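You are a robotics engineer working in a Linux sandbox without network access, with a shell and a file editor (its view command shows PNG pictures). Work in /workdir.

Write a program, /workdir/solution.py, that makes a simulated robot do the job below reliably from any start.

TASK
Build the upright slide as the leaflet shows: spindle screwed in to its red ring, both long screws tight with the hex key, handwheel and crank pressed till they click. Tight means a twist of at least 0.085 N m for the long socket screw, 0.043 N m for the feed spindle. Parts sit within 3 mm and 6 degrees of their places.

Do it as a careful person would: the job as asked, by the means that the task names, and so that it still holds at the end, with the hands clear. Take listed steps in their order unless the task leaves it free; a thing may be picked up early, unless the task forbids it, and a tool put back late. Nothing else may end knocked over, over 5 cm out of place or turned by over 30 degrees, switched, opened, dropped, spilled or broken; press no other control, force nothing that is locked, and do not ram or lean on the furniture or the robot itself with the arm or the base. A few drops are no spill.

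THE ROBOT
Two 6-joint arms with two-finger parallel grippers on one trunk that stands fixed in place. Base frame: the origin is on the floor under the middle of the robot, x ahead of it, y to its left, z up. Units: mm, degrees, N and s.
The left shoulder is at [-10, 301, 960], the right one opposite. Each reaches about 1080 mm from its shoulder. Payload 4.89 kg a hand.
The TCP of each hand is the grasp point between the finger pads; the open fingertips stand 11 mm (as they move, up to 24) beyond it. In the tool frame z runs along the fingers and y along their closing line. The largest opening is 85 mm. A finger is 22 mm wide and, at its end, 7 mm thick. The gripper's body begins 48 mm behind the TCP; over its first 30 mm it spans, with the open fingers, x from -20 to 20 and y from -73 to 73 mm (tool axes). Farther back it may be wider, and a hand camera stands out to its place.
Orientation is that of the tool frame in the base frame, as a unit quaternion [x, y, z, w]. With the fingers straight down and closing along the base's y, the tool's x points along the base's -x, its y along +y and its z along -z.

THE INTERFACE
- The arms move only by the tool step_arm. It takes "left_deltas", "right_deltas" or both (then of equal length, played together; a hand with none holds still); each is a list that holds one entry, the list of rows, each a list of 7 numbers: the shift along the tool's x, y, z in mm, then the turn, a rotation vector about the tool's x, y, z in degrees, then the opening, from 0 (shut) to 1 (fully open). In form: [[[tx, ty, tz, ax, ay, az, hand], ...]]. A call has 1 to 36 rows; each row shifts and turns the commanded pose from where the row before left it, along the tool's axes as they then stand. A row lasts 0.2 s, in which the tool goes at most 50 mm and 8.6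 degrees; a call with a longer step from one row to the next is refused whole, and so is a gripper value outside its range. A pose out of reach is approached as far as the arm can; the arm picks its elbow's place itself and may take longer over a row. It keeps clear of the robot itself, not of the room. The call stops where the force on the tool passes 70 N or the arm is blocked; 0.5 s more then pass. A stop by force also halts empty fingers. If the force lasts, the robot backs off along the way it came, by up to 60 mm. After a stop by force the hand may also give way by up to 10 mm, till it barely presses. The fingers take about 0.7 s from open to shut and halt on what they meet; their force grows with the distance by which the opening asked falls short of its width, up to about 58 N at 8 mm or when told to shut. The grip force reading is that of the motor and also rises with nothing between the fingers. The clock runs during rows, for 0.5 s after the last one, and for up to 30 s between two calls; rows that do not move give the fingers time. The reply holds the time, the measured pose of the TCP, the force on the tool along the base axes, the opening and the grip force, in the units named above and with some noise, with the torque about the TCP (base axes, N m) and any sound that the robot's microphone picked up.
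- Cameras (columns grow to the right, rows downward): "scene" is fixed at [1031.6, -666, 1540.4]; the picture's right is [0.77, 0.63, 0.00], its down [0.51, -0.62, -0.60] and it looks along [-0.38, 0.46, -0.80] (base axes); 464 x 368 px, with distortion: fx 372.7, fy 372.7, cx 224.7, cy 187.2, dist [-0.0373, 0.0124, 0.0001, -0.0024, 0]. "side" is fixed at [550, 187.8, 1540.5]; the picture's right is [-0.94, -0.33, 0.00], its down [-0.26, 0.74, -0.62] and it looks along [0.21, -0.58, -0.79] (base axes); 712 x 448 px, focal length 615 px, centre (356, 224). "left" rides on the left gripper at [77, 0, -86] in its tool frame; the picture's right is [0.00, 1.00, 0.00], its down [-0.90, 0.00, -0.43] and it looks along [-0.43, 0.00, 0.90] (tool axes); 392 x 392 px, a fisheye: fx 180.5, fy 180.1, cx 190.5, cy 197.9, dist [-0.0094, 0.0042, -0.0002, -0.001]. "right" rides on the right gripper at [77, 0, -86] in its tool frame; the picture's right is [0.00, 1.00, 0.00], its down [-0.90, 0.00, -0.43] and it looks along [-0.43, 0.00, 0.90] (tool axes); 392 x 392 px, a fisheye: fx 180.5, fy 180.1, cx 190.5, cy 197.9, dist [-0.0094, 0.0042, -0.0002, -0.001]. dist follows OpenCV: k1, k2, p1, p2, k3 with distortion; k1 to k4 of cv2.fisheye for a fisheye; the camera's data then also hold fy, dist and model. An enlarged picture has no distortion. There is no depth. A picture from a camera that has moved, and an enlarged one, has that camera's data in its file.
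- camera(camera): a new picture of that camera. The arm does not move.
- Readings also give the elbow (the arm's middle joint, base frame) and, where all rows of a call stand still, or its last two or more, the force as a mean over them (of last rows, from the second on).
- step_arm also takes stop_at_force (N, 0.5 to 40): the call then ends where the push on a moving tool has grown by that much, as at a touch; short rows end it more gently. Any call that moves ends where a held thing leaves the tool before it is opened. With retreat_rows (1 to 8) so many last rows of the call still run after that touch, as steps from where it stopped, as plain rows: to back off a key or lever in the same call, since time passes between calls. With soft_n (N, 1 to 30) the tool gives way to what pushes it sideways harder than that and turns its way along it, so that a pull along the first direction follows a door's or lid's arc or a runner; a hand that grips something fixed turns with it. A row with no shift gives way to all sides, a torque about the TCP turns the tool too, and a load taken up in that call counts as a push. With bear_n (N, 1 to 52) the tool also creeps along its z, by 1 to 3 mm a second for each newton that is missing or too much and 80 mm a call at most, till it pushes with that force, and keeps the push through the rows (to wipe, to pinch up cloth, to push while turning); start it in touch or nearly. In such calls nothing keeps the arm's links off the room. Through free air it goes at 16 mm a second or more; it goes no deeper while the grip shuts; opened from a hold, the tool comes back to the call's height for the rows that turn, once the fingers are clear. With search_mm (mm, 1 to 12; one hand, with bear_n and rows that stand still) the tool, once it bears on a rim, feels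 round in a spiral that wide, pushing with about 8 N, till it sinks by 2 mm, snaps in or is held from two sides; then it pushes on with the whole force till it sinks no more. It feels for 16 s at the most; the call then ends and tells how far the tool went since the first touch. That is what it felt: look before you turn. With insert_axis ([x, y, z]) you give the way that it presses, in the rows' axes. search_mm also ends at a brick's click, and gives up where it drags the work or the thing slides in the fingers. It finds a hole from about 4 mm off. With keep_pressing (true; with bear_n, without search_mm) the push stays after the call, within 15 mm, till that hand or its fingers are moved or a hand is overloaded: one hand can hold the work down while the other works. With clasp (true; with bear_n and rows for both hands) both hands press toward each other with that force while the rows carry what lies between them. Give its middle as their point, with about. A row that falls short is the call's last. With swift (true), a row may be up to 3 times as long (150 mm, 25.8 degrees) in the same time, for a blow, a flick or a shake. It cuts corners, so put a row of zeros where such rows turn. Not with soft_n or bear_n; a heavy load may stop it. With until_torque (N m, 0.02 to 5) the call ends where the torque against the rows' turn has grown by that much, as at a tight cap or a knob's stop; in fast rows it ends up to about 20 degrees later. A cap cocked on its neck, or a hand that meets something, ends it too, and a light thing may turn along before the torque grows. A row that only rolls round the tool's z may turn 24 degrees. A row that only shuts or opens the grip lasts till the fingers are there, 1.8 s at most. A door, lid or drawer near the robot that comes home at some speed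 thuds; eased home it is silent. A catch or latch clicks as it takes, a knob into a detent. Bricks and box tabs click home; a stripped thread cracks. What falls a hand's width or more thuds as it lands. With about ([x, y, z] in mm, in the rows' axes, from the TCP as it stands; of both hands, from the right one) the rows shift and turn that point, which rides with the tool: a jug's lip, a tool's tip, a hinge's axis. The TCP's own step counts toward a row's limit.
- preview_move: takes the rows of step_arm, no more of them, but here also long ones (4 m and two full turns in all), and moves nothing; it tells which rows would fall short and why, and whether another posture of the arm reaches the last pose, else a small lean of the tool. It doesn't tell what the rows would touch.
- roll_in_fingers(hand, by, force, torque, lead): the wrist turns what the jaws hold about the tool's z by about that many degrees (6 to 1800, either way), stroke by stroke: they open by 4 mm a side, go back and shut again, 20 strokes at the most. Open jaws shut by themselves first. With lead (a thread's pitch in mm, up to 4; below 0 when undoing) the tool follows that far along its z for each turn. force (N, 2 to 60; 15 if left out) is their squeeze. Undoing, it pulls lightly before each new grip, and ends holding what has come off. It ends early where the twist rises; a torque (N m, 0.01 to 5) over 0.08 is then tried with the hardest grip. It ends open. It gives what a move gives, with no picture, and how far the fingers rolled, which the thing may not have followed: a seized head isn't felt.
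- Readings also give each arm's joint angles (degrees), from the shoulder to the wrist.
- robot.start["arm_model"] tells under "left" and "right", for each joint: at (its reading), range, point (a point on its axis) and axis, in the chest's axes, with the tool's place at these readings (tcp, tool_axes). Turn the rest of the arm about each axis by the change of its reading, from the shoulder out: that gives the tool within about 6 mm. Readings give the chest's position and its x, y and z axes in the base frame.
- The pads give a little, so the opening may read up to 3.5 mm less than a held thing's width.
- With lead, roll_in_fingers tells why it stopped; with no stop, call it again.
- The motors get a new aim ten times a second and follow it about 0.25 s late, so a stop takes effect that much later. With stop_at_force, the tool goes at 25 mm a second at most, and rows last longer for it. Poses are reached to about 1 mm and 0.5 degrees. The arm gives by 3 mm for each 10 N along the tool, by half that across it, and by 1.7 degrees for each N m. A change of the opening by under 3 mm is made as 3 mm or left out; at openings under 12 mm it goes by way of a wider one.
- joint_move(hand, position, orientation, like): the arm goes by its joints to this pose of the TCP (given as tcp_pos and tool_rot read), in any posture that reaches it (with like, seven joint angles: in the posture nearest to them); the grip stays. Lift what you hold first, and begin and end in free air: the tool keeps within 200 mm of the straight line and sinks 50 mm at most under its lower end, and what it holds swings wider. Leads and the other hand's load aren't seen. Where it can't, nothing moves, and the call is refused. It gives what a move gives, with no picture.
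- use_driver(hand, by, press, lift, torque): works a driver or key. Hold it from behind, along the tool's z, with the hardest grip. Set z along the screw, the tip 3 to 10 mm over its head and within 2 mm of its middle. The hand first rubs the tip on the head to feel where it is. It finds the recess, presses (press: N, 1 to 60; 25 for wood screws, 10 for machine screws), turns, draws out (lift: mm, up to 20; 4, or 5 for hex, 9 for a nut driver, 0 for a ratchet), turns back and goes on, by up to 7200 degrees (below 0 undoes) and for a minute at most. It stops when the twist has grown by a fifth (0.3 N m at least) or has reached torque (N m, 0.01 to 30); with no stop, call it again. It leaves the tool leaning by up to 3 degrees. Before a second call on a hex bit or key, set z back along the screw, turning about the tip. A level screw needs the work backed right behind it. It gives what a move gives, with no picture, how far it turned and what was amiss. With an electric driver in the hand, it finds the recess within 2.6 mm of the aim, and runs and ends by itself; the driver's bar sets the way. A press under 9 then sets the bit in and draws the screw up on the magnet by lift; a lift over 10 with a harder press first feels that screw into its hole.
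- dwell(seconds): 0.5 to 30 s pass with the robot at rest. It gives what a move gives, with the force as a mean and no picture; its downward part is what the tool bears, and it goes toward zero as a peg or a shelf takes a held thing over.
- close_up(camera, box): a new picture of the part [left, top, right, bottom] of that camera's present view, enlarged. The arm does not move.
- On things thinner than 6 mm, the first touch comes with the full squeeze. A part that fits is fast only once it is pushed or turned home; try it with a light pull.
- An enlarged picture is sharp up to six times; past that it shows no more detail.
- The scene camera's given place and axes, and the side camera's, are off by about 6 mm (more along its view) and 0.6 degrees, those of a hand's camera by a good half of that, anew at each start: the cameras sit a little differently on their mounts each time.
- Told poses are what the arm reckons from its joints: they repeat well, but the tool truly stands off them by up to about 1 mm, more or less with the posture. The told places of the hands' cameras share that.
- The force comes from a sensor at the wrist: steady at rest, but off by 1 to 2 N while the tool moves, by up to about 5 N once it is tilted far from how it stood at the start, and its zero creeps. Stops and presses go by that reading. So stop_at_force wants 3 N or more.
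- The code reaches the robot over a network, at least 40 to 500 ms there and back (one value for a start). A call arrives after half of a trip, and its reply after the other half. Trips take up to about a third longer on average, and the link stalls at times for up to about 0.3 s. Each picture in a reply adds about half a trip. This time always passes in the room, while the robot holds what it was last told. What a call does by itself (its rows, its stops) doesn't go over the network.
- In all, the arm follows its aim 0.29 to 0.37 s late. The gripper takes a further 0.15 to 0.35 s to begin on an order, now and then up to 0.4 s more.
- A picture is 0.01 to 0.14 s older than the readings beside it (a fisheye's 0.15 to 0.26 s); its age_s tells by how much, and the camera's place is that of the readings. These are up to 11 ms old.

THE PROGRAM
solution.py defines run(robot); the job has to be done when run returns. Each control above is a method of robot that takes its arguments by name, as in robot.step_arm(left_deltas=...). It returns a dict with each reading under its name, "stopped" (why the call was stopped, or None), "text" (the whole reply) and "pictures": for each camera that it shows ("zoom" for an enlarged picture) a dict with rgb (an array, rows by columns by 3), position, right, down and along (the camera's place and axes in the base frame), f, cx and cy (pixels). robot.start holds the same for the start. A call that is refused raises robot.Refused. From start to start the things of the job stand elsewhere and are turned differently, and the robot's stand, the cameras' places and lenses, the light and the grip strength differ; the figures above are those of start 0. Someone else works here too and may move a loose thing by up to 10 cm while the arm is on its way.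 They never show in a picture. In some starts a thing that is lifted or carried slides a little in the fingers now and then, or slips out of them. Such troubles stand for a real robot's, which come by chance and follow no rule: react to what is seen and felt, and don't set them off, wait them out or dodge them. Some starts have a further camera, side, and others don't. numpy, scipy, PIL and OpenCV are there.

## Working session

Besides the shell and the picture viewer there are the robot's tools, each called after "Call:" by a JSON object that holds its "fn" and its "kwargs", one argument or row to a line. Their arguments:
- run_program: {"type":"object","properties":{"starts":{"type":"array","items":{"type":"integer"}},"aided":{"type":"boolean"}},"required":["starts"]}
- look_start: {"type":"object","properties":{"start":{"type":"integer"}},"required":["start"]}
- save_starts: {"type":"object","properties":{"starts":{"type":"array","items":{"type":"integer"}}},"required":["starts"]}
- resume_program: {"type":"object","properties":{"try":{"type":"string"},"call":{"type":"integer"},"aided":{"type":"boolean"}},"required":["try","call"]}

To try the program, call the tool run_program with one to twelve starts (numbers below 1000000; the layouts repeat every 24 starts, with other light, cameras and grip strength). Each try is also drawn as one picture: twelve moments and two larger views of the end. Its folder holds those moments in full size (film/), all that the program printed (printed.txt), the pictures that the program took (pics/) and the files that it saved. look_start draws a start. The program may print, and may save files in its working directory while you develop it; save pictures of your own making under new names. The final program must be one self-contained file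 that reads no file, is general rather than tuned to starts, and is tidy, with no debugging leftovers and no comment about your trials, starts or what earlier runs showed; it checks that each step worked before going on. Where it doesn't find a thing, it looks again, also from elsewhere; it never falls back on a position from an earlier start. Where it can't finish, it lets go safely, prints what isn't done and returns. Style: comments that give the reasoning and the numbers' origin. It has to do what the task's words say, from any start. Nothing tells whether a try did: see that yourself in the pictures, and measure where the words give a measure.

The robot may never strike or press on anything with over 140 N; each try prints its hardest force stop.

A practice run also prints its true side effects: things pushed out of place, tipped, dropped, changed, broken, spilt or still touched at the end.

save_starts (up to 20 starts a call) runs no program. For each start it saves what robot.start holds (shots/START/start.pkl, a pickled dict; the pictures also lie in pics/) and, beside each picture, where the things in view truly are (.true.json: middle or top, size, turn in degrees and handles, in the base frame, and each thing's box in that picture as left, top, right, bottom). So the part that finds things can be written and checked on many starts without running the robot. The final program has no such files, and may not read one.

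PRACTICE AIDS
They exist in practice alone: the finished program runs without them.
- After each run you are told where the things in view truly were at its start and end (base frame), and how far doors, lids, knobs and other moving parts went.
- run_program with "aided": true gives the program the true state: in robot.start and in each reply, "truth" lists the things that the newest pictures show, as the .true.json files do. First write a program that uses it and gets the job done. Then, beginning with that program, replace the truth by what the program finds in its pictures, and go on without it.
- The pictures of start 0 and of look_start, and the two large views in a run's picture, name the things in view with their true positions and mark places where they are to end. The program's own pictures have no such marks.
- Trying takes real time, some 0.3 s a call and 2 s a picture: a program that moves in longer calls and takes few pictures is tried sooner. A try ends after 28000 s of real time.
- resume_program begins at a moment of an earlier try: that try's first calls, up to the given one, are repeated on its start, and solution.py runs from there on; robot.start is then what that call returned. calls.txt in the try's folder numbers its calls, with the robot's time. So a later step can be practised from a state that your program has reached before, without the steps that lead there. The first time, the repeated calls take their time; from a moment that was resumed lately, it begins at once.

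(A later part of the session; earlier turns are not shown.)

```bash
cd /workdir && cat p4_hand.py
```

```text
# ------------------------------------------------------------------------------------- arms

# Link sizes, worked out from robot.start["arm_model"]: the wrist's offset from the plane of the
# arm, upper arm, forearm, the link between the wrist's bends, and from there to the TCP.
WRIST_OFFSET, UPPER_ARM, FOREARM, WRIST_LINK, TOOL_LENGTH = 134, 425, 392, 100, 242
LONGEST_SPAN = UPPER_ARM + FOREARM - 2.5
ROLL_LIMIT = 168  # the last joint stops at 175 degrees
FULL_OPENING = 85
NOMINAL_MOUNT = shift([76.6, 0, -85.5]) @ turn(Y, -25.45) @ turn(Z, 90)  # the camera in the tool
# Hand yaw and lean, distance, and the view's tilt and bearing; yaws count from the arm's direction.
CALIBRATION_VIEWS = ((0, 0, 170, 0, 0), (0, 0, 260, 0, 0), (0, 0, 190, 22, 180), (0, 0, 190, 22, 90),
                     (0, -35, 170, 28, 0), (0, 15, 170, 35, 180), (100, 0, 170, 0, 0), (-100, 0, 170, 0, 0))
ROUTE_MARGIN = 14  # fast moves stray a few mm from their line
CRUISING_HEIGHT = 50  # the table, the tallest loose part, is 42 high


def tip_reach(opening):
    """How far the fingertips stand beyond the TCP; they swing back as they open."""
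    return np.interp(opening, [0, 12, 25, 42, 64, 85], [22.9, 23.2, 22.7, 21.2, 16.7, 9.7])


@functools.lru_cache(None)
def gripper(opening):
    """The hand's shape in the tool frame, as pictures of it show, and points on its surface."""
    shape, inner, tip = Shape(), opening / 2, tip_reach(opening)
    # Each finger's outer flank runs from its tip over a knuckle to a knee beside the palm.
    knee, knee_y = -61 - 0.28 * opening, 62 + opening / 12
    flank = [knee, tip - 51, tip - 18, tip - 6], [knee_y, inner + 32, inner + 13, inner + 7]
    levels = [*(tip - np.array([0, 6, 14, 22, 30, 38, 46, 55, 64, 74])), -97]
    for side in (-1, 1):
        for bottom, top in zip(levels, levels[1:]):
            outer, half_x = np.interp([top, bottom], *flank).max(), 11 + 3 * (top < tip - 23)
            shape.solid((-half_x, half_x), (side * inner, side * outer), (top, bottom))
        shape.solid((-20, 20), (side * inner, side * (inner + 14)), (-70, tip - 37))  # inner link
    shape.solid((-20, 20), (-42, 42), (-104, -55))  # palm
    shape.solid((-39, 39), (-39, 39), (-170, -100), is_round=True)  # motor
    shape.solid((-55, -30), (-20, 20), (-122, -86))  # junction box
    # The camera and its bracket take up room, but can't block the camera's own view.
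    camera = Shape().solid((62, 97), (-16, 16), (-118, -84)).solid((30, 62), (-16, 16), (-135, -110))
    points = np.vstack([shape.surface(7.5), camera.surface(9)])
    # Points where two solids meet lie inside the whole.
    inside = np.all([shape.distance(points + 0.5 * side * axis) < 0.1 for axis in (X, Y, Z) for side in (-1, 1)], 0)
    return shape, np.unique(points[~inside].round(1), axis=0)


def between(start, end, long_way=False, step=15.0, step_angle=5.0):
    """Poses from one to another: the hand's lean and its spin about the upright change evenly."""
    def split(pose):
        normal = np.cross(-Z, pose[:3, 2])
        lean = normal / (length(normal) + 1e-12) * np.arctan2(length(normal), -pose[2, 2])
        return lean, heading(-Rotation.from_rotvec(-lean).apply(pose[:3, 0]))
    (lean0, yaw0), (lean1, yaw1) = split(start), split(end)
    spin = wrapped(yaw1 - yaw0)
    spin -= 360 * np.sign(spin) * long_way
    way, angle = end[:3, 3] - start[:3, 3], abs(spin) + np.degrees(length(lean1 - lean0))
    count = int(max(length(way) / step, angle / step_angle)) + 1
    poses = []
    for share in np.arange(1, count + 1) / count:
        pose = tool_pose(start[:3, 3] + share * way, yaw0 + share * spin)
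        pose[:3, :3] = cv2.Rodrigues(lean0 + share * (lean1 - lean0))[0] @ pose[:3, :3]
        poses.append(pose)
    return poses


def around(point, field):
    return point + field / 2 * np.array([X, -X, Y, -Y, (X + Y) / 1.5, (X - Y) / 1.5, (Y - X) / 1.5, -(X + Y) / 1.5])


class Hand:
    """One arm with its gripper and camera."""

    def __init__(self, robot, name, bench):
        self.robot, self.name, self.bench = robot, name, bench
        self.side = 1 if name == "left" else -1
        start = self.reply = robot.start
        self.shoulder = np.add(start["arm_model"][name]["point"][0], start["chest position"])
        self.lens = start["pictures"][name]
        self.mount = NOMINAL_MOUNT
        self.opening = FULL_OPENING  # as last asked for
        self.held, self.hold = None, None  # the part in the fingers and its pose in the tool frame
        self.sounds = []
        self.other = None

    # Readings

    def reading(self, key):
        return self.reply[f"{self.name}_{key}"]

    @property
    def pose(self):
        pose = shift(self.reading("tcp_pos"))
        pose[:3, :3] = Rotation.from_quat(self.reading("tool_rot")).as_matrix()
        return pose

    @property
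    def width(self):
        return self.reading("gripper_width")

    # Reach and room

    def posture(self, pose):
        """The last joint's angle and balls (x, y, z, radius) that cover the arm; None out of reach."""
        axis = pose[:3, 2]
        wrist = pose[:3, 3] - TOOL_LENGTH * axis - self.shoulder
        if length(wrist[:2]) < 2 * WRIST_OFFSET:
            return None
        bearing = np.radians(heading(wrist)) + self.side * np.arcsin(WRIST_OFFSET / length(wrist[:2]))
        outward = np.array([np.cos(bearing), np.sin(bearing), 0])
        leftward = np.array([-outward[1], outward[0], 0])
        link = np.cross(axis, leftward)
        if length(link) < 0.5:  # the wrist would be near its singular posture
            return None
        link /= length(link)
        bend, inward = wrist - WRIST_LINK * link, -self.side * leftward
        span = np.hypot(bend @ outward, bend[2])
        roll = np.degrees(np.arctan2(-link @ pose[:3, 1], -link @ pose[:3, 0]))
        if not 200 < span < LONGEST_SPAN or abs(roll) > ROLL_LIMIT:
            return None
        rise = np.arctan2(bend[2], bend @ outward) + np.arccos(
            (UPPER_ARM ** 2 + span ** 2 - FOREARM ** 2) / (2 * UPPER_ARM * span))
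        elbow = UPPER_ARM * (np.cos(rise) * outward + np.sin(rise) * Z)
        hub = bend - WRIST_OFFSET * inward
        limbs = ((138 * inward, elbow + 138 * inward, 60, 9), (elbow + 150 * inward, elbow, 62, 4),
                 (elbow, hub, 44, 12), (hub - 12 * inward, bend, 44, 5),
                 (bend - 20 * link, wrist, 44, 4), (wrist - 20 * axis, wrist + 90 * axis, 42, 4))
        return roll, np.vstack([np.c_[np.linspace(a, b, count) + self.shoulder, np.full(count, radius)]
                                for a, b, radius, count in limbs])

    def obstacles(self, ignore=()):
        """All that this arm must not touch, the other arm included, each with its bounding box."""
        things = [thing for thing in self.bench.things if thing is not self.held and thing not in ignore]
        other, posture = Shape(), self.other.posture(self.other.pose)
        for *middle, radius in posture[1] if posture else ():
            other.solid(*[(value - radius, value + radius) for value in middle], is_round=True)
        things.append(Thing(Shape().solid((-100, 100), (-75, 75), (-170, 25)), self.other.pose))
        things += [Thing(other, np.eye(4))] * bool(posture)
        corners = np.array([thing.corners() for thing in things])
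        return things, corners.min(1), corners.max(1)

    def clearance(self, pose, obstacles, opening=None, load=None, enough=ROUTE_MARGIN):
        """The least gap, up to `enough`, from the arm, hand and load (tool frame points) to anything."""
        posture = self.posture(pose)
        if posture is None:
            return -np.inf
        balls, (things, lows, highs) = posture[1], obstacles
        points = gripper(round(self.width if opening is None else opening))[1]
        points = carry(pose, points if load is None else np.vstack([points, load]))
        gap = enough
        for spots, radii in ((points, 0 * points[:, 0]), (balls[:, :3], balls[:, 3])):
            reach = radii.max() + enough
            for i in np.flatnonzero(((spots.max(0) + reach > lows) & (spots.min(0) - reach < highs)).all(1)):
                gap = min(gap, (things[i].distance(spots, reach) - radii).min())
        return gap

    def load(self):
        return None if self.held is None else carry(self.hold, self.held.shape.surface(8))

    def raised(self, pose, height):
        """The pose at this height or above, drawn toward the shoulder if the arm's reach needs it."""
        inward = (self.shoulder - pose[:3, 3]) * [1, 1, 0]
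        for pull in range(0, 200, 8):
            corner = shift(max(0, height - pose[2, 3]) * Z + pull * inward / length(inward)) @ pose
            if self.posture(corner):
                break
        return corner

    def route(self, goal):
        """The lowest clear way as legs of (end, whether it spins the long way, least gap), or None."""
        start, obstacles, load = self.pose, self.obstacles(), self.load()
        ends = [(pose[:3, 3], self.clearance(pose, obstacles, load=load)) for pose in (start, goal)]
        if ends[1][1] < 1:
            return None

        def leg(begin, end, long_way):
            poses, least = between(begin, end, long_way), np.inf
            postures = [self.posture(pose) for pose in poses]
            if None in postures or abs(np.diff([roll for roll, _ in postures])).max(initial=0) > 40:
                return None
            for pose in poses:
                # Straight over the ends a narrow gap will do; it has to open up away from them.
                wanted = [min(gap - 1, 2) + 0.4 * length((pose[:3, 3] - spot)[:2]) for spot, gap in ends]
                gap = self.clearance(pose, obstacles, load=load)
                if gap < min(ROUTE_MARGIN - 1, *wanted):
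                    return None
                least = min(least, gap)
            return end, long_way, least

        def over(pose, height):
            # Loose parts may have been moved, so all but short ways pass over the tallest of them.
            points = np.vstack([gripper(round(self.width))[1], *[load] * (load is not None)])
            lacking = self.bench.height + CRUISING_HEIGHT - carry(pose, points)[:, 2].min()
            is_far = length((goal - start)[:2, 3]) > 25
            return self.raised(pose, max(height, pose[2, 3] + lacking * is_far))

        hub = tool_pose(self.shoulder + [560, 0, 110], 0)
        hub = turn(Z, heading(start[:3, 3] + goal[:3, 3] - 2 * self.shoulder), self.shoulder) @ hub
        heights = np.arange(min(start[2, 3], goal[2, 3], 1090), 1100, 25)
        for height, detour in [(height, []) for height in heights] + [(height, [hub]) for height in (940, 1000, 1060)]:
            corners, legs = [start, over(start, height), *detour, over(goal, height), goal], []
            for begin, end in zip(corners, corners[1:]):
                if not np.allclose(begin, end) and None not in legs:
                    legs.append(leg(begin, end, False) or leg(begin, end, True))
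            if None not in legs:
                return legs
        return None

    # Moving

    def call(self, control, **arguments):
        try:
            self.reply = getattr(self.robot, control)(**arguments)
        except self.robot.Refused as refusal:
            raise Setback(f"{control} was refused: {refusal}") from None
        self.sounds += [line for line in self.reply["text"].splitlines() if line.startswith("heard")]
        if self.held is not None:
            self.held.pose = self.pose @ self.hold
            if self.width < 2:
                part, self.held = self.held, None
                raise Dropped(part)
        return self.reply["stopped"]

    def play(self, rows, **options):
        """Runs rows of six numbers; returns why they were stopped, if they were."""
        rows = [[*map(float, row), self.opening / FULL_OPENING] for row in rows]
        for first in range(0, len(rows), 36):
            stopped = self.call("step_arm", **{f"{self.name}_deltas": [rows[first:first + 36]]}, **options)
            if stopped:
                return stopped
        return None

    def follow(self, poses, rest=0, **options):
        """Rows are reckoned from where the tool is read to be, so no error adds up between moves."""
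        poses = [self.pose, *poses]
        rows = [np.r_[(inverse(a) @ b)[:3, 3], rotation_between(a, b)] for a, b in zip(poses, poses[1:])]
        return self.play(rows + [np.zeros(6)] * rest, **options)

    def line(self, goal, step=40.0, long_way=False, **options):
        return self.follow(between(self.pose, goal, long_way, step, 8.3), **options)

    def rise(self, distance, step=20.0):
        """Straight up, as far as the arm reaches."""
        poses = [pose for pose in between(self.pose, shift(distance * Z) @ self.pose, step=2) if self.posture(pose)]
        if poses:
            self.line(poses[-1], step)

    def back_off(self):
        """Draws the open fingers off what they held: back along them, or else straight up."""
        goal = self.pose @ shift(-28 * Z)
        if self.posture(goal):
            self.line(goal, step=10)
        else:
            self.rise(28, step=10)

    def lower(self, distance, force, step=3.0, **options):
        """Straight down until something pushes back; True if it did."""
        return bool(self.line(shift(-distance * Z) @ self.pose, step, stop_at_force=force, **options))

    def travel(self, goal):
        """Goes to a pose by a clear way, slowly where that is narrow, and comes to rest."""
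        legs = self.route(goal)
        if legs is None:
            raise Setback("no clear way for the arm")
        for end, long_way, gap in legs:
            stopped = self.line(end, 40 if gap > 9 else 14, long_way, rest=3 * (end is legs[-1][0]))
            if stopped:
                raise Setback(f"a move was {stopped}")

    def settle(self, goal, point=(0, 0, 0), within=0.25):
        """Works off the joints' play until a point of the tool frame stands where the goal has it.

        Each try ends going down, so that going on downward does not shift the play again.
        """
        for _ in range(4):
            miss = carry(goal, point) - carry(self.pose, point)
            askew = length(rotation_between(self.pose, goal))
            if length(miss[:2]) < within and abs(miss[2]) < 1.5 and askew < 0.6:
                return
            aim = goal if askew > 0.4 else shift(miss) @ self.pose
            self.follow([*between(self.pose, shift(5 * Z) @ aim), shift(5 * Z) @ aim, shift(2.5 * Z) @ aim, aim], rest=1)

    def set_fingers(self, opening):
        self.opening = opening
        self.play([np.zeros(6)] * 2)

    # Looking

    def snap(self, points):
        """An enlarged picture that takes in these points."""
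        pixels = project(self.lens, self.pose @ self.mount, points)
        size = self.lens["rgb"].shape[0]
        # A sixth of the view is as sharp as it gets; boxes much over 160 px come back distorted.
        box = int(np.clip(np.ptp(pixels, axis=0).max(), size / 6 + 1, 160))
        left, top = np.clip((pixels.min(0) + pixels.max(0) - box) / 2, 0, size - box).astype(int).tolist()
        data = self.robot.close_up(camera=self.name, box=[left, top, left + box, top + box])["pictures"]["zoom"]
        # The picture's axes have one more decimal than the tool's reading, so they give its turn.
        tool = moved_to(camera_pose(data) @ inverse(NOMINAL_MOUNT), self.pose[:3, 3])
        blockers = [Thing(gripper(max(0, round(self.width - 3)))[0], tool)] + [self.held] * bool(self.held)
        return Picture(data, tool @ self.mount, tool, blockers)

    def look(self, point, field, *arguments, **options):
        """Goes to a view of a spot and takes an enlarged picture that is `field` wide there."""
        pose = self.view(point, field, *arguments, **options)
        if pose is None:
            raise Setback("no place from which to look")
        self.travel(pose)
        return self.snap(around(point, field))

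    def view(self, point, field, distance=160.0, like=None, bearing=None, tilts=(0, 8, 16, 24, 32, 40)):
        """The tool's pose for seeing a spot from as nearly straight above as the arm allows, or None.

        From there a place doesn't depend on heights, and with the hand turned as it will be
        to work there (`like`), the errors of the arm and the camera's mount largely cancel.
        The view tilts toward the shoulder if it must, or toward `bearing` if that is given.
        """
        like = self.pose if like is None else like
        bearing = heading(self.shoulder - point) if bearing is None else bearing
        turns = [like] + [tool_pose(point, yaw, lean) for lean in (0, -20, 20, -40, 40) for yaw in range(0, 360, 20)]
        options = []
        for tilt, extra, hand in itertools.product(tilts, (0, 40, 90), turns):
            ray = -(upright((0, 0, 0), bearing) @ turn(Y, tilt))[:3, 2]
            camera = hand[:3, :3] @ self.mount[:3]
            if ray @ camera[:, 2] > np.cos(np.radians(38)):
                cost = 6 * tilts.index(tilt) ** 1.3 + extra / 10 + length(rotation_between(like, hand)) / 12
                options.append((cost + 2 * (hand is not like), moved_to(hand, point - (distance + extra) * ray - camera[:, 3])))
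        spots = point + min(0.25 * field, 30) * np.array([0 * X, X, -X, Y, -Y])
        obstacles, load = self.obstacles(), self.load()

        def is_good(pose):
            own = [Thing(gripper(round(self.width))[0], pose)]
            own += [Thing(self.held.shape, pose @ self.hold)] if self.held else []
            return (self.posture(pose) and in_sight(spots, carry(pose, self.mount[:3, 3]), own).all()
                    and self.clearance(pose, obstacles, load=load) >= ROUTE_MARGIN - 2)

        good = filter(is_good, (pose for _, pose in sorted(options, key=lambda option: option[0])))
        return next((pose for pose in itertools.islice(good, 8) if self.route(pose) is not None), None)

    def measure_hold(self):
        """Measures how the held part sits in the fingers; False if the picture doesn't show it well.

        The pads fix it but for a shift along them and a turn about the closing line.  A slide
        along the fingers looks much like such a shift, so it is assumed only if it fits better.
        """
        part = self.held
        picture = self.snap(part.middle + 1.25 * (carry(part.pose, part.shape.surface(8)) - part.middle))
        part.pose = picture.tool @ self.hold
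        (x, y, z), spot = picture.tool[:3, :3].T, carry(part.pose, GRIPS[part.name].spot)
        plays = [Play(x, 1.5, spot), Play(y, 1)]
        if part.name not in ROUND_PARTS or self.hold[2, 2] > -0.9:
            plays.insert(0, Play(z, 1.5, spot))
        steady = match(picture, part, plays + [Play(y, 4, spot), Play(x, 2.5), Play(z, 0.6)])
        slid = match(picture, part, plays + [Play(y, 15, spot), Play(x, 8), Play(z, 12)])
        best = slid if slid.quality > steady.quality + 0.05 else steady
        if best.quality > 0.5:
            self.hold = inverse(picture.tool) @ best.pose
        part.pose = self.pose @ self.hold
        return best.quality > 0.5

    def sight(self, anchors):
        """Views of the two column tops from all sides, as (picture, which column, pixel).

        Turning the hand shows where the camera sits across it; leaning it shows how far along.
        """
        middle, sightings = anchors.mean(0), []
        outward = heading(middle - self.shoulder)
        for yaw, lean, distance, tilt, bearing in CALIBRATION_VIEWS:
            try:
                picture = self.look(middle, 80, distance, tool_pose(middle, outward + yaw, lean),
                                    outward + bearing, (tilt,))
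            except Setback:
                continue
            for i, anchor in enumerate(anchors):
                found = match(picture, Thing(COLUMN_TOP, shift(anchor)), flat_play(anchor, 12))
                if found.quality > 0.65:
                    sightings.append((picture, i, picture.project(found.pose[:3, 3])))
        if len(sightings) < 1.2 * len(CALIBRATION_VIEWS):
            raise Setback("too few views of the columns to calibrate the camera")
        return sightings

    def calibrate(self, sightings, anchors, height_error):
        """Finds the camera's true mount and returns the places of the sighted column tops."""
        def unpack(values):
            mount = NOMINAL_MOUNT @ shift(values[:3]) @ turn(values[3:6], 1)
            return mount, anchors + np.c_[values[7:].reshape(2, 2), [values[6]] * 2]

        def misses(values):
            mount, places = unpack(values)
            seen = [(project(picture.lens, picture.tool @ mount, places[i]) - pixel)
                    * length(places[i] - picture.eye) / picture.lens["f"] for picture, i, pixel in sightings]
            # A sighting is good to 0.2 mm; the mount is said to be off by some 4 mm and 0.4 degrees.
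            return np.r_[np.ravel(seen) / 0.2, values[:7] / [4, 4, 6, 0.4, 0.4, 0.4, height_error]]

        solution = least_squares(misses, np.zeros(11), loss="soft_l1")
        if np.median(abs(solution.fun)) > 1.5:
            raise Setback("the views of the columns disagree")
        self.mount, places = unpack(solution.x)
        return places

    def touch(self, point):
        """Rests the shut fingertips on a point; returns how much higher than that they stopped."""
        self.set_fingers(0)
        poses = [tool_pose(point + (tip_reach(0) + 12) * Z, yaw) for yaw in range(0, 360, 30)]
        obstacles = self.obstacles()
        pose = max(poses, key=lambda pose: self.clearance(pose, obstacles, enough=8)
                   - length(rotation_between(self.pose, pose)) / 100)
        self.travel(pose)
        self.settle(pose, within=0.5)
        if not self.lower(19, force=5, step=1.2):
            self.rise(19)
            raise Setback("nothing is felt where a part should be")
        return self.pose[2, 3] - tip_reach(0) - point[2]

    def draw_in(self):
        """Pulls the hand a stretch toward its shoulder, which is safe before the room is known."""
        inward = (self.shoulder - self.pose[:3, 3]) * [1, 1, 0]
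        if length(inward) > 450:
            self.line(shift(90 * inward / length(inward) + 20 * Z) @ self.pose, rest=3)

    def park(self):
        """Folds the arm in, as far out of the other's way as the room allows."""
        for bearing in range(15, -75, -15):
            pose = turn(Z, self.side * bearing, self.shoulder) @ tool_pose(self.shoulder + [390, 0, 130], 0)
            if self.clearance(pose, self.obstacles(), enough=50) >= 50 and self.route(pose) is not None:
                return self.travel(pose)
```

```bash
cd /workdir && cat p5_grasp.py && sed -n 1,300p p6_job.py
```

```text
# ----------------------------------------------------------------------------------- grasps

# The spot of a part that the pads hold, how far below it the fingertips reach, and the ways to
# close on it as (direction, width); no direction means any diameter.  Only the first way is
# used for fitting.  The spots are high enough for the fingers to clear what is already built.
Grip = namedtuple("Grip", "spot bite ways")
GRIPS = {
    "foot": Grip((0, 0, 11), 9, [(Y, 76)]),
    "column": Grip((0, 0, 90), 9, [(None, 14)]),
    "buffer ring": Grip((0, 0, 4), 4, [(None, 24)]),
    "table": Grip((0, -4, 28), 8, [(Y, 34), (X, 76)]),
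    "spindle": Grip((0, 0, 69), 7, [(None, 10)]),
    "thrust ring": Grip((0, 0, 4), 4, [(None, 20)]),
    "head plate": Grip((0, 0, 8), 6, [(Y, 32), (X, 76)]),
    "screw": Grip((0, 0, 121), 7, [(None, 10)]),
    "key": Grip((0, 0, 98), 12, [(X, 68), (Y, 16)]),  # lengthwise, the handle hides no shaft
    "collar": Grip((0, 0, 6), 4, [(None, 26)]),
    "handwheel": Grip((0, 0, 10), 7, [(None, 54)]),
    "crank": Grip((0, 0, 28), 7, [(None, 13), (Z, 36)]),
}
PAD_HALF_WIDTH = 11
HOVER = 25  # the last stretch down to a part is guarded
LEAST_GAP = 2.0  # places are known to about 1 mm
RELEASE_GAP = 4  # on each side, on letting go
Grasp = namedtuple("Grasp", "pose width opening hold")
EVERY_SPIN = range(0, 360, 15)


def grasp_pose(part, width, yaw, lean, floor):
    """The tool's pose for a grasp whose fingertips stay above `floor`."""
    grip, tip = GRIPS[part.name], tip_reach(width)
    spot, axes = carry(part.pose, grip.spot), tool_pose((0, 0, 0), yaw, lean)[:3, :3]
    closing = axes[:, 1] if part.pose[2, 2] < 0.9 else 0 * Y
    spot += closing * (closing @ (part.middle - spot))
    slope = axes[2, 0]
    # Leaning pads reach down only with one corner, so that is the one to put beside the spot.
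    position = spot - axes @ [-np.clip(14 * slope, -7, 7), 0, tip - 3]
    corner = axes @ [-PAD_HALF_WIDTH * np.sign(slope), 0, tip]
    position[2] = max(floor, spot[2] - grip.bite) - corner[2]
    # What leans in its rack is taken at that lean, so that it comes to lie along the fingers.
    askew = np.cross(Z, part.pose[:3, 2]) * (part.pose[2, 2] > 0.9)
    return turn(askew, np.degrees(1), spot) @ tool_pose(position, yaw, lean)


def closing_yaws(part, direction):
    """The hand's yaws at which level pads lie flat on the part."""
    axis = part.pose[:3, 2]
    if direction is None:
        return range(0, 360, 10) if abs(axis[2]) > 0.9 else (heading(axis), heading(-axis))
    normal = part.pose[:3, :3] @ direction
    return (heading(normal) + 90, heading(normal) - 90) if abs(normal[2]) < 0.2 else ()


def grasps(hand, part, leans, ways):
    """The grasps that the arm reaches and that have room, roomiest first for each lean in turn."""
    obstacles = hand.obstacles(ignore=[part, hand.bench.fixtures[0]])
    with_bench = hand.obstacles(ignore=[part])
    for lean, floor in itertools.product(leans, (1.2, 4)):
        options = []
        for direction, width in ways:
            for yaw in closing_yaws(part, direction):
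                pose = grasp_pose(part, width, yaw, lean, hand.bench.height + floor)
                hover = shift(HOVER * Z) @ pose
                if not (hand.posture(pose) and hand.posture(hover)):
                    continue
                for slack in (14, 7):
                    opening = min(width + slack, FULL_OPENING)
                    gap = min(hand.clearance(at, obstacles, opening, enough=10) for at in (pose, hover))
                    if gap >= LEAST_GAP and hand.clearance(pose, with_bench, opening, enough=1) > 0:
                        cost = (length(rotation_between(hand.pose, pose)) / 90 - gap - slack / 3
                                + 2 * (not sees_from_above(hand, pose, part.middle)))
                        options.append((cost, Grasp(pose, width, opening, inverse(pose) @ part.pose)))
                        break
        yield from (grasp for _, grasp in sorted(options, key=lambda option: option[0]))


def sees_from_above(hand, pose, point):
    """Whether the arm can hold its camera straight over a point with the hand turned like this."""
    return hand.posture(moved_to(pose, point + 160 * Z - pose[:3, :3] @ hand.mount[:3, 3])) is not None


def best_placing(hand, part, hold, width, places, lift):
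    """Of these poses for a held part, the one that leaves the hand the most room; None if none does."""
    obstacles, best, best_cost = hand.obstacles(ignore=[part]), None, np.inf
    for place in places:
        pose = place @ inverse(hold)
        posture = hand.posture(pose)
        if posture and pose[2, 2] < -0.17 and hand.posture(shift(lift * Z) @ pose):
            # The fingertips may come as close to the bench as they were in picking the part up.
            gap = hand.clearance(shift(Z) @ pose, obstacles, min(width + 2 * RELEASE_GAP, FULL_OPENING), enough=8)
            cost = abs(posture[0]) / 90 - gap + 2 * (not sees_from_above(hand, pose, place[:3, 3] + 20 * Z))
            if gap >= 1.2 and cost < best_cost:
                best, best_cost = place, cost
    return best


# ------------------------------------------------------------------------------------ finding

class Lookout:
    """Keeps what is known of the bench up to date."""

    def __init__(self, robot):
        self.robot, self.bench = robot, Bench()
        self.hands = [Hand(robot, name, self.bench) for name in ("left", "right")]
        self.hands[0].other, self.hands[1].other = self.hands[::-1]
        self.hand = None  # the one that works
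        self.built = []  # the foot and what has been fitted
        self.lost = []  # the kinds of part whose places aren't known
        self.setbacks = 0

    def named(self, kind):
        return [part for part in self.bench.parts if part.name == kind]

    @property
    def foot(self):
        return self.named("foot")[0]

    def find_bench(self):
        """Finds the racks, picks the nearer arm for the work and calibrates its camera."""
        pictures, bench = self.robot.start["pictures"], self.bench
        if self.setbacks:
            for hand in self.hands:
                hand.draw_in()
            pictures = {name: self.robot.camera(camera=name)["pictures"][name] for name in pictures}
        score, frame = rack_guesses([Picture(data) for data in pictures.values()])[0]
        if score < 0.15:
            raise Setback("the racks are not to be seen")
        bench.set_frame(frame)
        middle = carry(frame, [*(MAT_LOW + MAT_HIGH) / 2, 0])
        hand = self.hand = min(self.hands, key=lambda hand: length(hand.shoulder - middle))
        hand.other.park()
        hand.set_fingers(0)
        picture = hand.look(Thing(RACKS, frame).middle, 230, 270)

        def fit_racks(frame, reach, yaw, *more_plays):
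            racks = Thing(RACKS, frame)
            plays = flat_play(racks.middle, reach, yaw) + list(more_plays)
            found = match(picture.behind(bench.parts), racks, plays)
            if found.quality < 0.5:
                raise Setback("the racks are not where they seemed to be")
            bench.set_frame(found.pose)

        fit_racks(frame, 30, 6, Play(Z, 8))
        top = SHAPES["column"].high[2]
        tops = np.array([column.position + top * Z for column in self.named("column")])
        sightings = hand.sight(tops)
        tops = hand.calibrate(sightings, tops, height_error=10)
        # Pictures give the height to 2 mm only, which is too coarse for the flat parts.
        tops += hand.touch(tops[0]) * Z
        hand.rise(15)
        tops = hand.calibrate(sightings, tops, height_error=0.1)
        picture.pose = picture.tool @ hand.mount
        fit_racks(shift((tops[0, 2] - top - RACK_FLOOR - bench.height) * Z) @ bench.frame, 8, 2)
        self.lost = list(LOOSE_PARTS)

    def overview(self):
        """Pictures that cover the mat; after a setback they are taken from other places."""
        self.bench.unsurveyed = True
        if self.hand.held is None:
            self.hand.set_fingers(0)
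        aside = 40 * upright((0, 0, 0), 140 * self.setbacks)[:3, 0] * (self.setbacks > 0)
        pictures = []
        for row, y in enumerate((60, -170, -400)):
            for x in (10, 190)[::(-1) ** row]:
                pose = self.hand.view(carry(self.bench.frame, aside + [x, y, 0]), 290, 320)
                if pose is not None:
                    self.hand.travel(pose)
                    pictures.append(self.hand.snap(around(carry(self.bench.frame, aside + [x, y, 0]), 290)))
        return pictures

    def survey(self):
        """Looks over the mat for the parts whose places aren't known."""
        pictures = self.overview()
        for kind in list(self.lost):
            part = self.bench.recognise(pictures, kind, [resting(kind, 90 * (kind == "crank"))])
            if part is not None:
                self.bench.parts.append(part)
                self.lost.remove(kind)
        if self.lost:
            raise Setback(f"not found: {', '.join(self.lost)}")
        self.bench.unsurveyed = False

    def lose(self, part):
        self.bench.parts.remove(part)
        self.lost.append(part.name)

    def inspect(self, part):
        """Measures a part that is not yet fitted from straight above."""
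        top = part.middle + (part.corners()[:, 2].max() - part.middle[2]) * Z
        field = 2 * length(part.corners()[:, :2] - top[:2]).max() + 20
        picture = self.hand.look(top, field, max(160, 1.45 * field)).behind(self.bench.known)
        if self.bench.is_racked(part):
            plays = [Play(Z, 12, part.position)] * (part.name == "key")
            found = match(picture, part, plays + [Play(axis, 3.5, part.position) for axis in (X, Y)])
        else:
            found = match_lying(picture, part, 11, 8, either_way=part.name in ("table", "crank"))
        if found.quality < 0.6:
            if not self.bench.is_racked(part):
                self.lose(part)
            raise Setback(f"the {part.name} is not where it was")
        part.pose = found.pose
        if part.name == "handwheel":
            hole = shift([CRANK_OFFSET, 0, part.shape.high[2]])
            spin = max(range(0, 360, 3),
                       key=lambda spin: edge_fit(picture, Thing(CRANK_HOLE, part.pose @ turn(Z, spin) @ hole)))
            part.pose = part.pose @ turn(Z, spin)
            part.pose = match(picture, part, [Play(Z, 3, part.position)]).pose

    def read_label(self, foot):
        """Turns the foot's frame so that the white label is on its -y side."""
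        flanks = np.array([[x, -38, z] for x in range(-24, 25, 4) for z in (9, 11, 13)])
        nearer_first = sorted((foot.pose, foot.pose @ turn(Z, 180)),
                              key=lambda pose: length(carry(pose, -38 * Y) - self.hand.shoulder))
        for pose in nearer_first:
            points = carry(pose, flanks)
            try:
                picture = self.hand.look(points.mean(0), 90, 200, bearing=heading(-pose[:3, 1]), tilts=(35, 25, 45))
            except Setback:
                continue
            others = [thing for thing in self.bench.known if thing is not foot]
            points = points[in_sight(points, picture.eye, picture.blockers + others)]
            if len(points) > len(flanks) / 2:
                white, blue = (picture.likeness(colour, points).mean() for colour in (LABEL, FOOT_FLANK))
                if max(white, blue) > 0.3 and max(white, blue) > 3 * min(white, blue):
                    foot.pose = pose if white > blue else pose @ turn(Z, 180)
                    return
        raise Setback("the foot's label could not be made out")

    def track_foot(self, like=None):
        """Measures the foot afresh and moves all that is built with it."""
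        foot = self.foot
        picture = self.hand.look(foot.position + 22 * Z, 170, 250, like)
        found = match(picture.behind(self.bench.parts), foot, flat_play(foot.middle, 8, 5))
        pose = found.pose if found.quality > 0.6 else self.search_foot()
        motion = pose @ inverse(foot.pose)
        for part in self.built:
            part.pose = motion @ part.pose
        if found.quality <= 0.6:
            raise Setback("the foot was not where it had been")

    def search_foot(self):
        """The pose of a foot that has been pushed aside, which is taken to turn it but little."""
        pictures, was = self.overview(), self.foot.pose
        found = self.bench.recognise(pictures, "foot", [np.eye(4)], instead_of=self.built)
        if found is None:
            raise Setback("the foot is not to be found")
        self.bench.unsurveyed = False
        return found.pose if found.pose[:3, 0] @ was[:3, 0] > 0 else found.pose @ turn(Z, 180)

    def aim(self, marks, like):
        """The motion that takes these faces from where they should be to where they are seen."""
        expected = np.array([mark.position for mark in marks])
        middle = expected.mean(0)
        picture = self.hand.look(middle, 45 + length(expected[-1] - expected[0]), 140, like).behind(self.built)
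        found = [match(picture, mark, flat_play(mark.position, 4.5)) for mark in marks]
        if min(mark.quality for mark in found) < 0.5:
            raise Setback("the seat is not to be seen")
        seen = np.array([mark.pose[:3, 3] for mark in found])
        spin = wrapped(heading(seen[-1] - seen[0]) - heading(expected[-1] - expected[0]))
        return shift(seen.mean(0) - middle) @ turn(Z, spin, middle)


# ----------------------------------------------------------------------------------- handling

NUDGES = [(0, 0, 0)] + [0.8 * upright((0, 0, 0), angle)[:3, 0] for angle in (0, 120, 240, 60, 180, 300)]
HEIGHT_SLACK = 2.0  # felt heights repeat to 0.7 mm, and the arm is off by up to 1 mm
ANY_LEAN = (0, 15, -15, 25, -25, 35, -35, 45, -45, 55, -55)


class Handler(Lookout):
    """Picks parts up and puts them down."""

    def plan(self, part, places, lift):
        """A grasp with which the part can be taken up and fitted at one of the places, or None."""
        leans = (0, 10, -10) if part.pose[2, 2] > 0.9 else (20, -20, 35, -35, 45, -45)
        tried = []
        for grasp in grasps(self.hand, part, leans, GRIPS[part.name].ways[:1]):
            # Grasps that differ only by a round part's own spin fare alike at the places.
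            key = grasp.hold[:3, 2:] if len(places) > 2 else grasp.hold[:3]
            if not any(np.allclose(key, other, atol=0.05) for other in tried):
                tried.append(key)
                if best_placing(self.hand, part, grasp.hold, grasp.width, places, lift) is not None:
                    return grasp
        return None

    def fetch(self, part, places, lift):
        """Takes up a part such that it can be fitted at one of the places from `lift` above."""
        for _ in range(4):
            self.inspect(part)
            grasp = self.plan(part, places, lift)
            if grasp is not None:
                return self.pick(part, grasp)
            self.relocate(part, lambda: self.plan(part, places, lift))
        raise Setback(f"no way to take hold of the {part.name}")

    def pick(self, part, grasp):
        hand, lift = self.hand, RACK_DEPTH + 10 if self.bench.is_racked(part) else 18
        hover = shift(HOVER * Z) @ grasp.pose
        hand.travel(shift(15 * Z) @ hover if hand.posture(shift(15 * Z) @ hover) else hover)
        hand.set_fingers(grasp.opening)
        hand.settle(hover, within=0.5)
        if hand.lower(hand.pose[2, 3] - grasp.pose[2, 3], force=6, step=2.5):
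            short = hand.pose[2, 3] - grasp.pose[2, 3]
            hand.rise(1 if short < 2 else HOVER)
            if short >= 2:
                raise Setback(f"the fingers met something above the {part.name}")
        hand.set_fingers(0)
        if not -4 < hand.width - grasp.width < 2.5:
            hand.set_fingers(grasp.opening)
            hand.rise(HOVER)
            raise Setback(f"the fingers did not close on the {part.name}")
        # Closing has centred the part between the pads.
        hold = inverse(hand.pose) @ part.pose
        off_centre = (hold - grasp.hold)[1, 3]
        hand.held, hand.hold = part, shift(-off_centre * Y) @ hold
        hand.rise(lift, step=8)

    def free_places(self, part):
        """Poses on open mat and well in reach; near and roomy ones come first."""
        spots = carry(self.bench.frame, [[x, y, 0] for x in range(-40, 250, 25) for y in range(-440, 140, 25)])
        reach = length((spots - self.hand.shoulder)[:, :2])
        room = self.bench.room(spots, [part]) - np.sort(part.shape.high - part.shape.low)[1] / 2
        usable = (reach > 520) & (reach < 840) & (room > 12)
        cost = length(spots - part.middle) - 6 * np.minimum(room, 60) + 2 * np.maximum(reach - 760, 0)
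        pose = moved_to(part.pose, part.position - part.middle * [1, 1, 0])
        for spot in spots[usable][np.argsort(cost[usable])]:
            for spin in sorted(range(-150, 181, 30), key=abs):
                place = upright(spot * [1, 1, 0], spin) @ pose
                if self.bench.gap(part, place) > 10:
                    yield place

    def any_grasps(self, part):
        """A few grasps that will do for moving a part, the hand leaning as far as it must."""
        return [grasp for way in GRIPS[part.name].ways
                for grasp in itertools.islice(grasps(self.hand, part, ANY_LEAN, [way]), 4)]

    def relocate(self, part, suits=lambda: True):
        """Moves a part over the mat to a place where it `suits`, or makes room to take hold of it."""
        options = self.any_grasps(part)
        if not options or self.bench.is_racked(part):
            return self.make_room(part, suits if options else lambda: self.any_grasps(part))
        for place in itertools.islice(self.free_places(part), 600):
            for grasp in options:
                if best_placing(self.hand, part, grasp.hold, grasp.width, [place], HOVER) is not None:
                    if suppose(part, place, suits):
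                        self.pick(part, grasp)
                        return self.set_down([place])
                    break
        raise Setback(f"no better place for the {part.name}")

    def make_room(self, part, helps):
        """Turns the key's handle along its rack, or moves a neighbour, if that is what `helps`."""
        for other in sorted(self.bench.parts, key=lambda other: length(other.middle - part.middle)):
            if other is part or other in self.built:
                continue
            if not self.bench.is_racked(other):
                if suppose(other, shift(-500 * Z) @ other.pose, helps):
                    self.inspect(other)
                    return self.relocate(other, helps)
            elif other.name == "key":
                for spin in (90, 60, 120):
                    if suppose(other, self.bench.free_hole(other) @ turn(Z, spin), helps):
                        return self.rack(other, (spin, spin + 180))
        raise Setback(f"the {part.name} is out of reach")

    def placing(self, places, lift):
        hand = self.hand
        place = best_placing(hand, hand.held, hand.hold, hand.width, places, lift)
        if place is None:
            raise Setback(f"no room to put the {hand.held.name} in place")
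        return place

    def check_hold(self):
        """Measures the held part, against another background if it doesn't stand out."""
        hand = self.hand
        for spin in (None, 50, -100):
            if spin is not None:
                hand.travel(hand.raised(turn(Z, spin, hand.pose[:3, 3]) @ hand.pose, hand.pose[2, 3] + 20))
            if hand.measure_hold():
                return
        raise Setback(f"the {hand.held.name} is not to be made out in the fingers")

    def hover(self, place, height):
        """Brings the held part over a place, and measures it there: it may have slid on the way."""
        hand = self.hand
        for _ in range(3):
            before = hand.hold
            hand.travel(shift(height * Z) @ place @ inverse(hand.hold))
            self.check_hold()
            if length((hand.hold - before)[:3, 3]) < 2 and length(hand.held.position - place[:3, 3] - height * Z) < 4:
                return
        raise Setback(f"the {hand.held.name} does not stay put in the fingers")

    def lower_onto(self, place, entry, is_rest=True):
```

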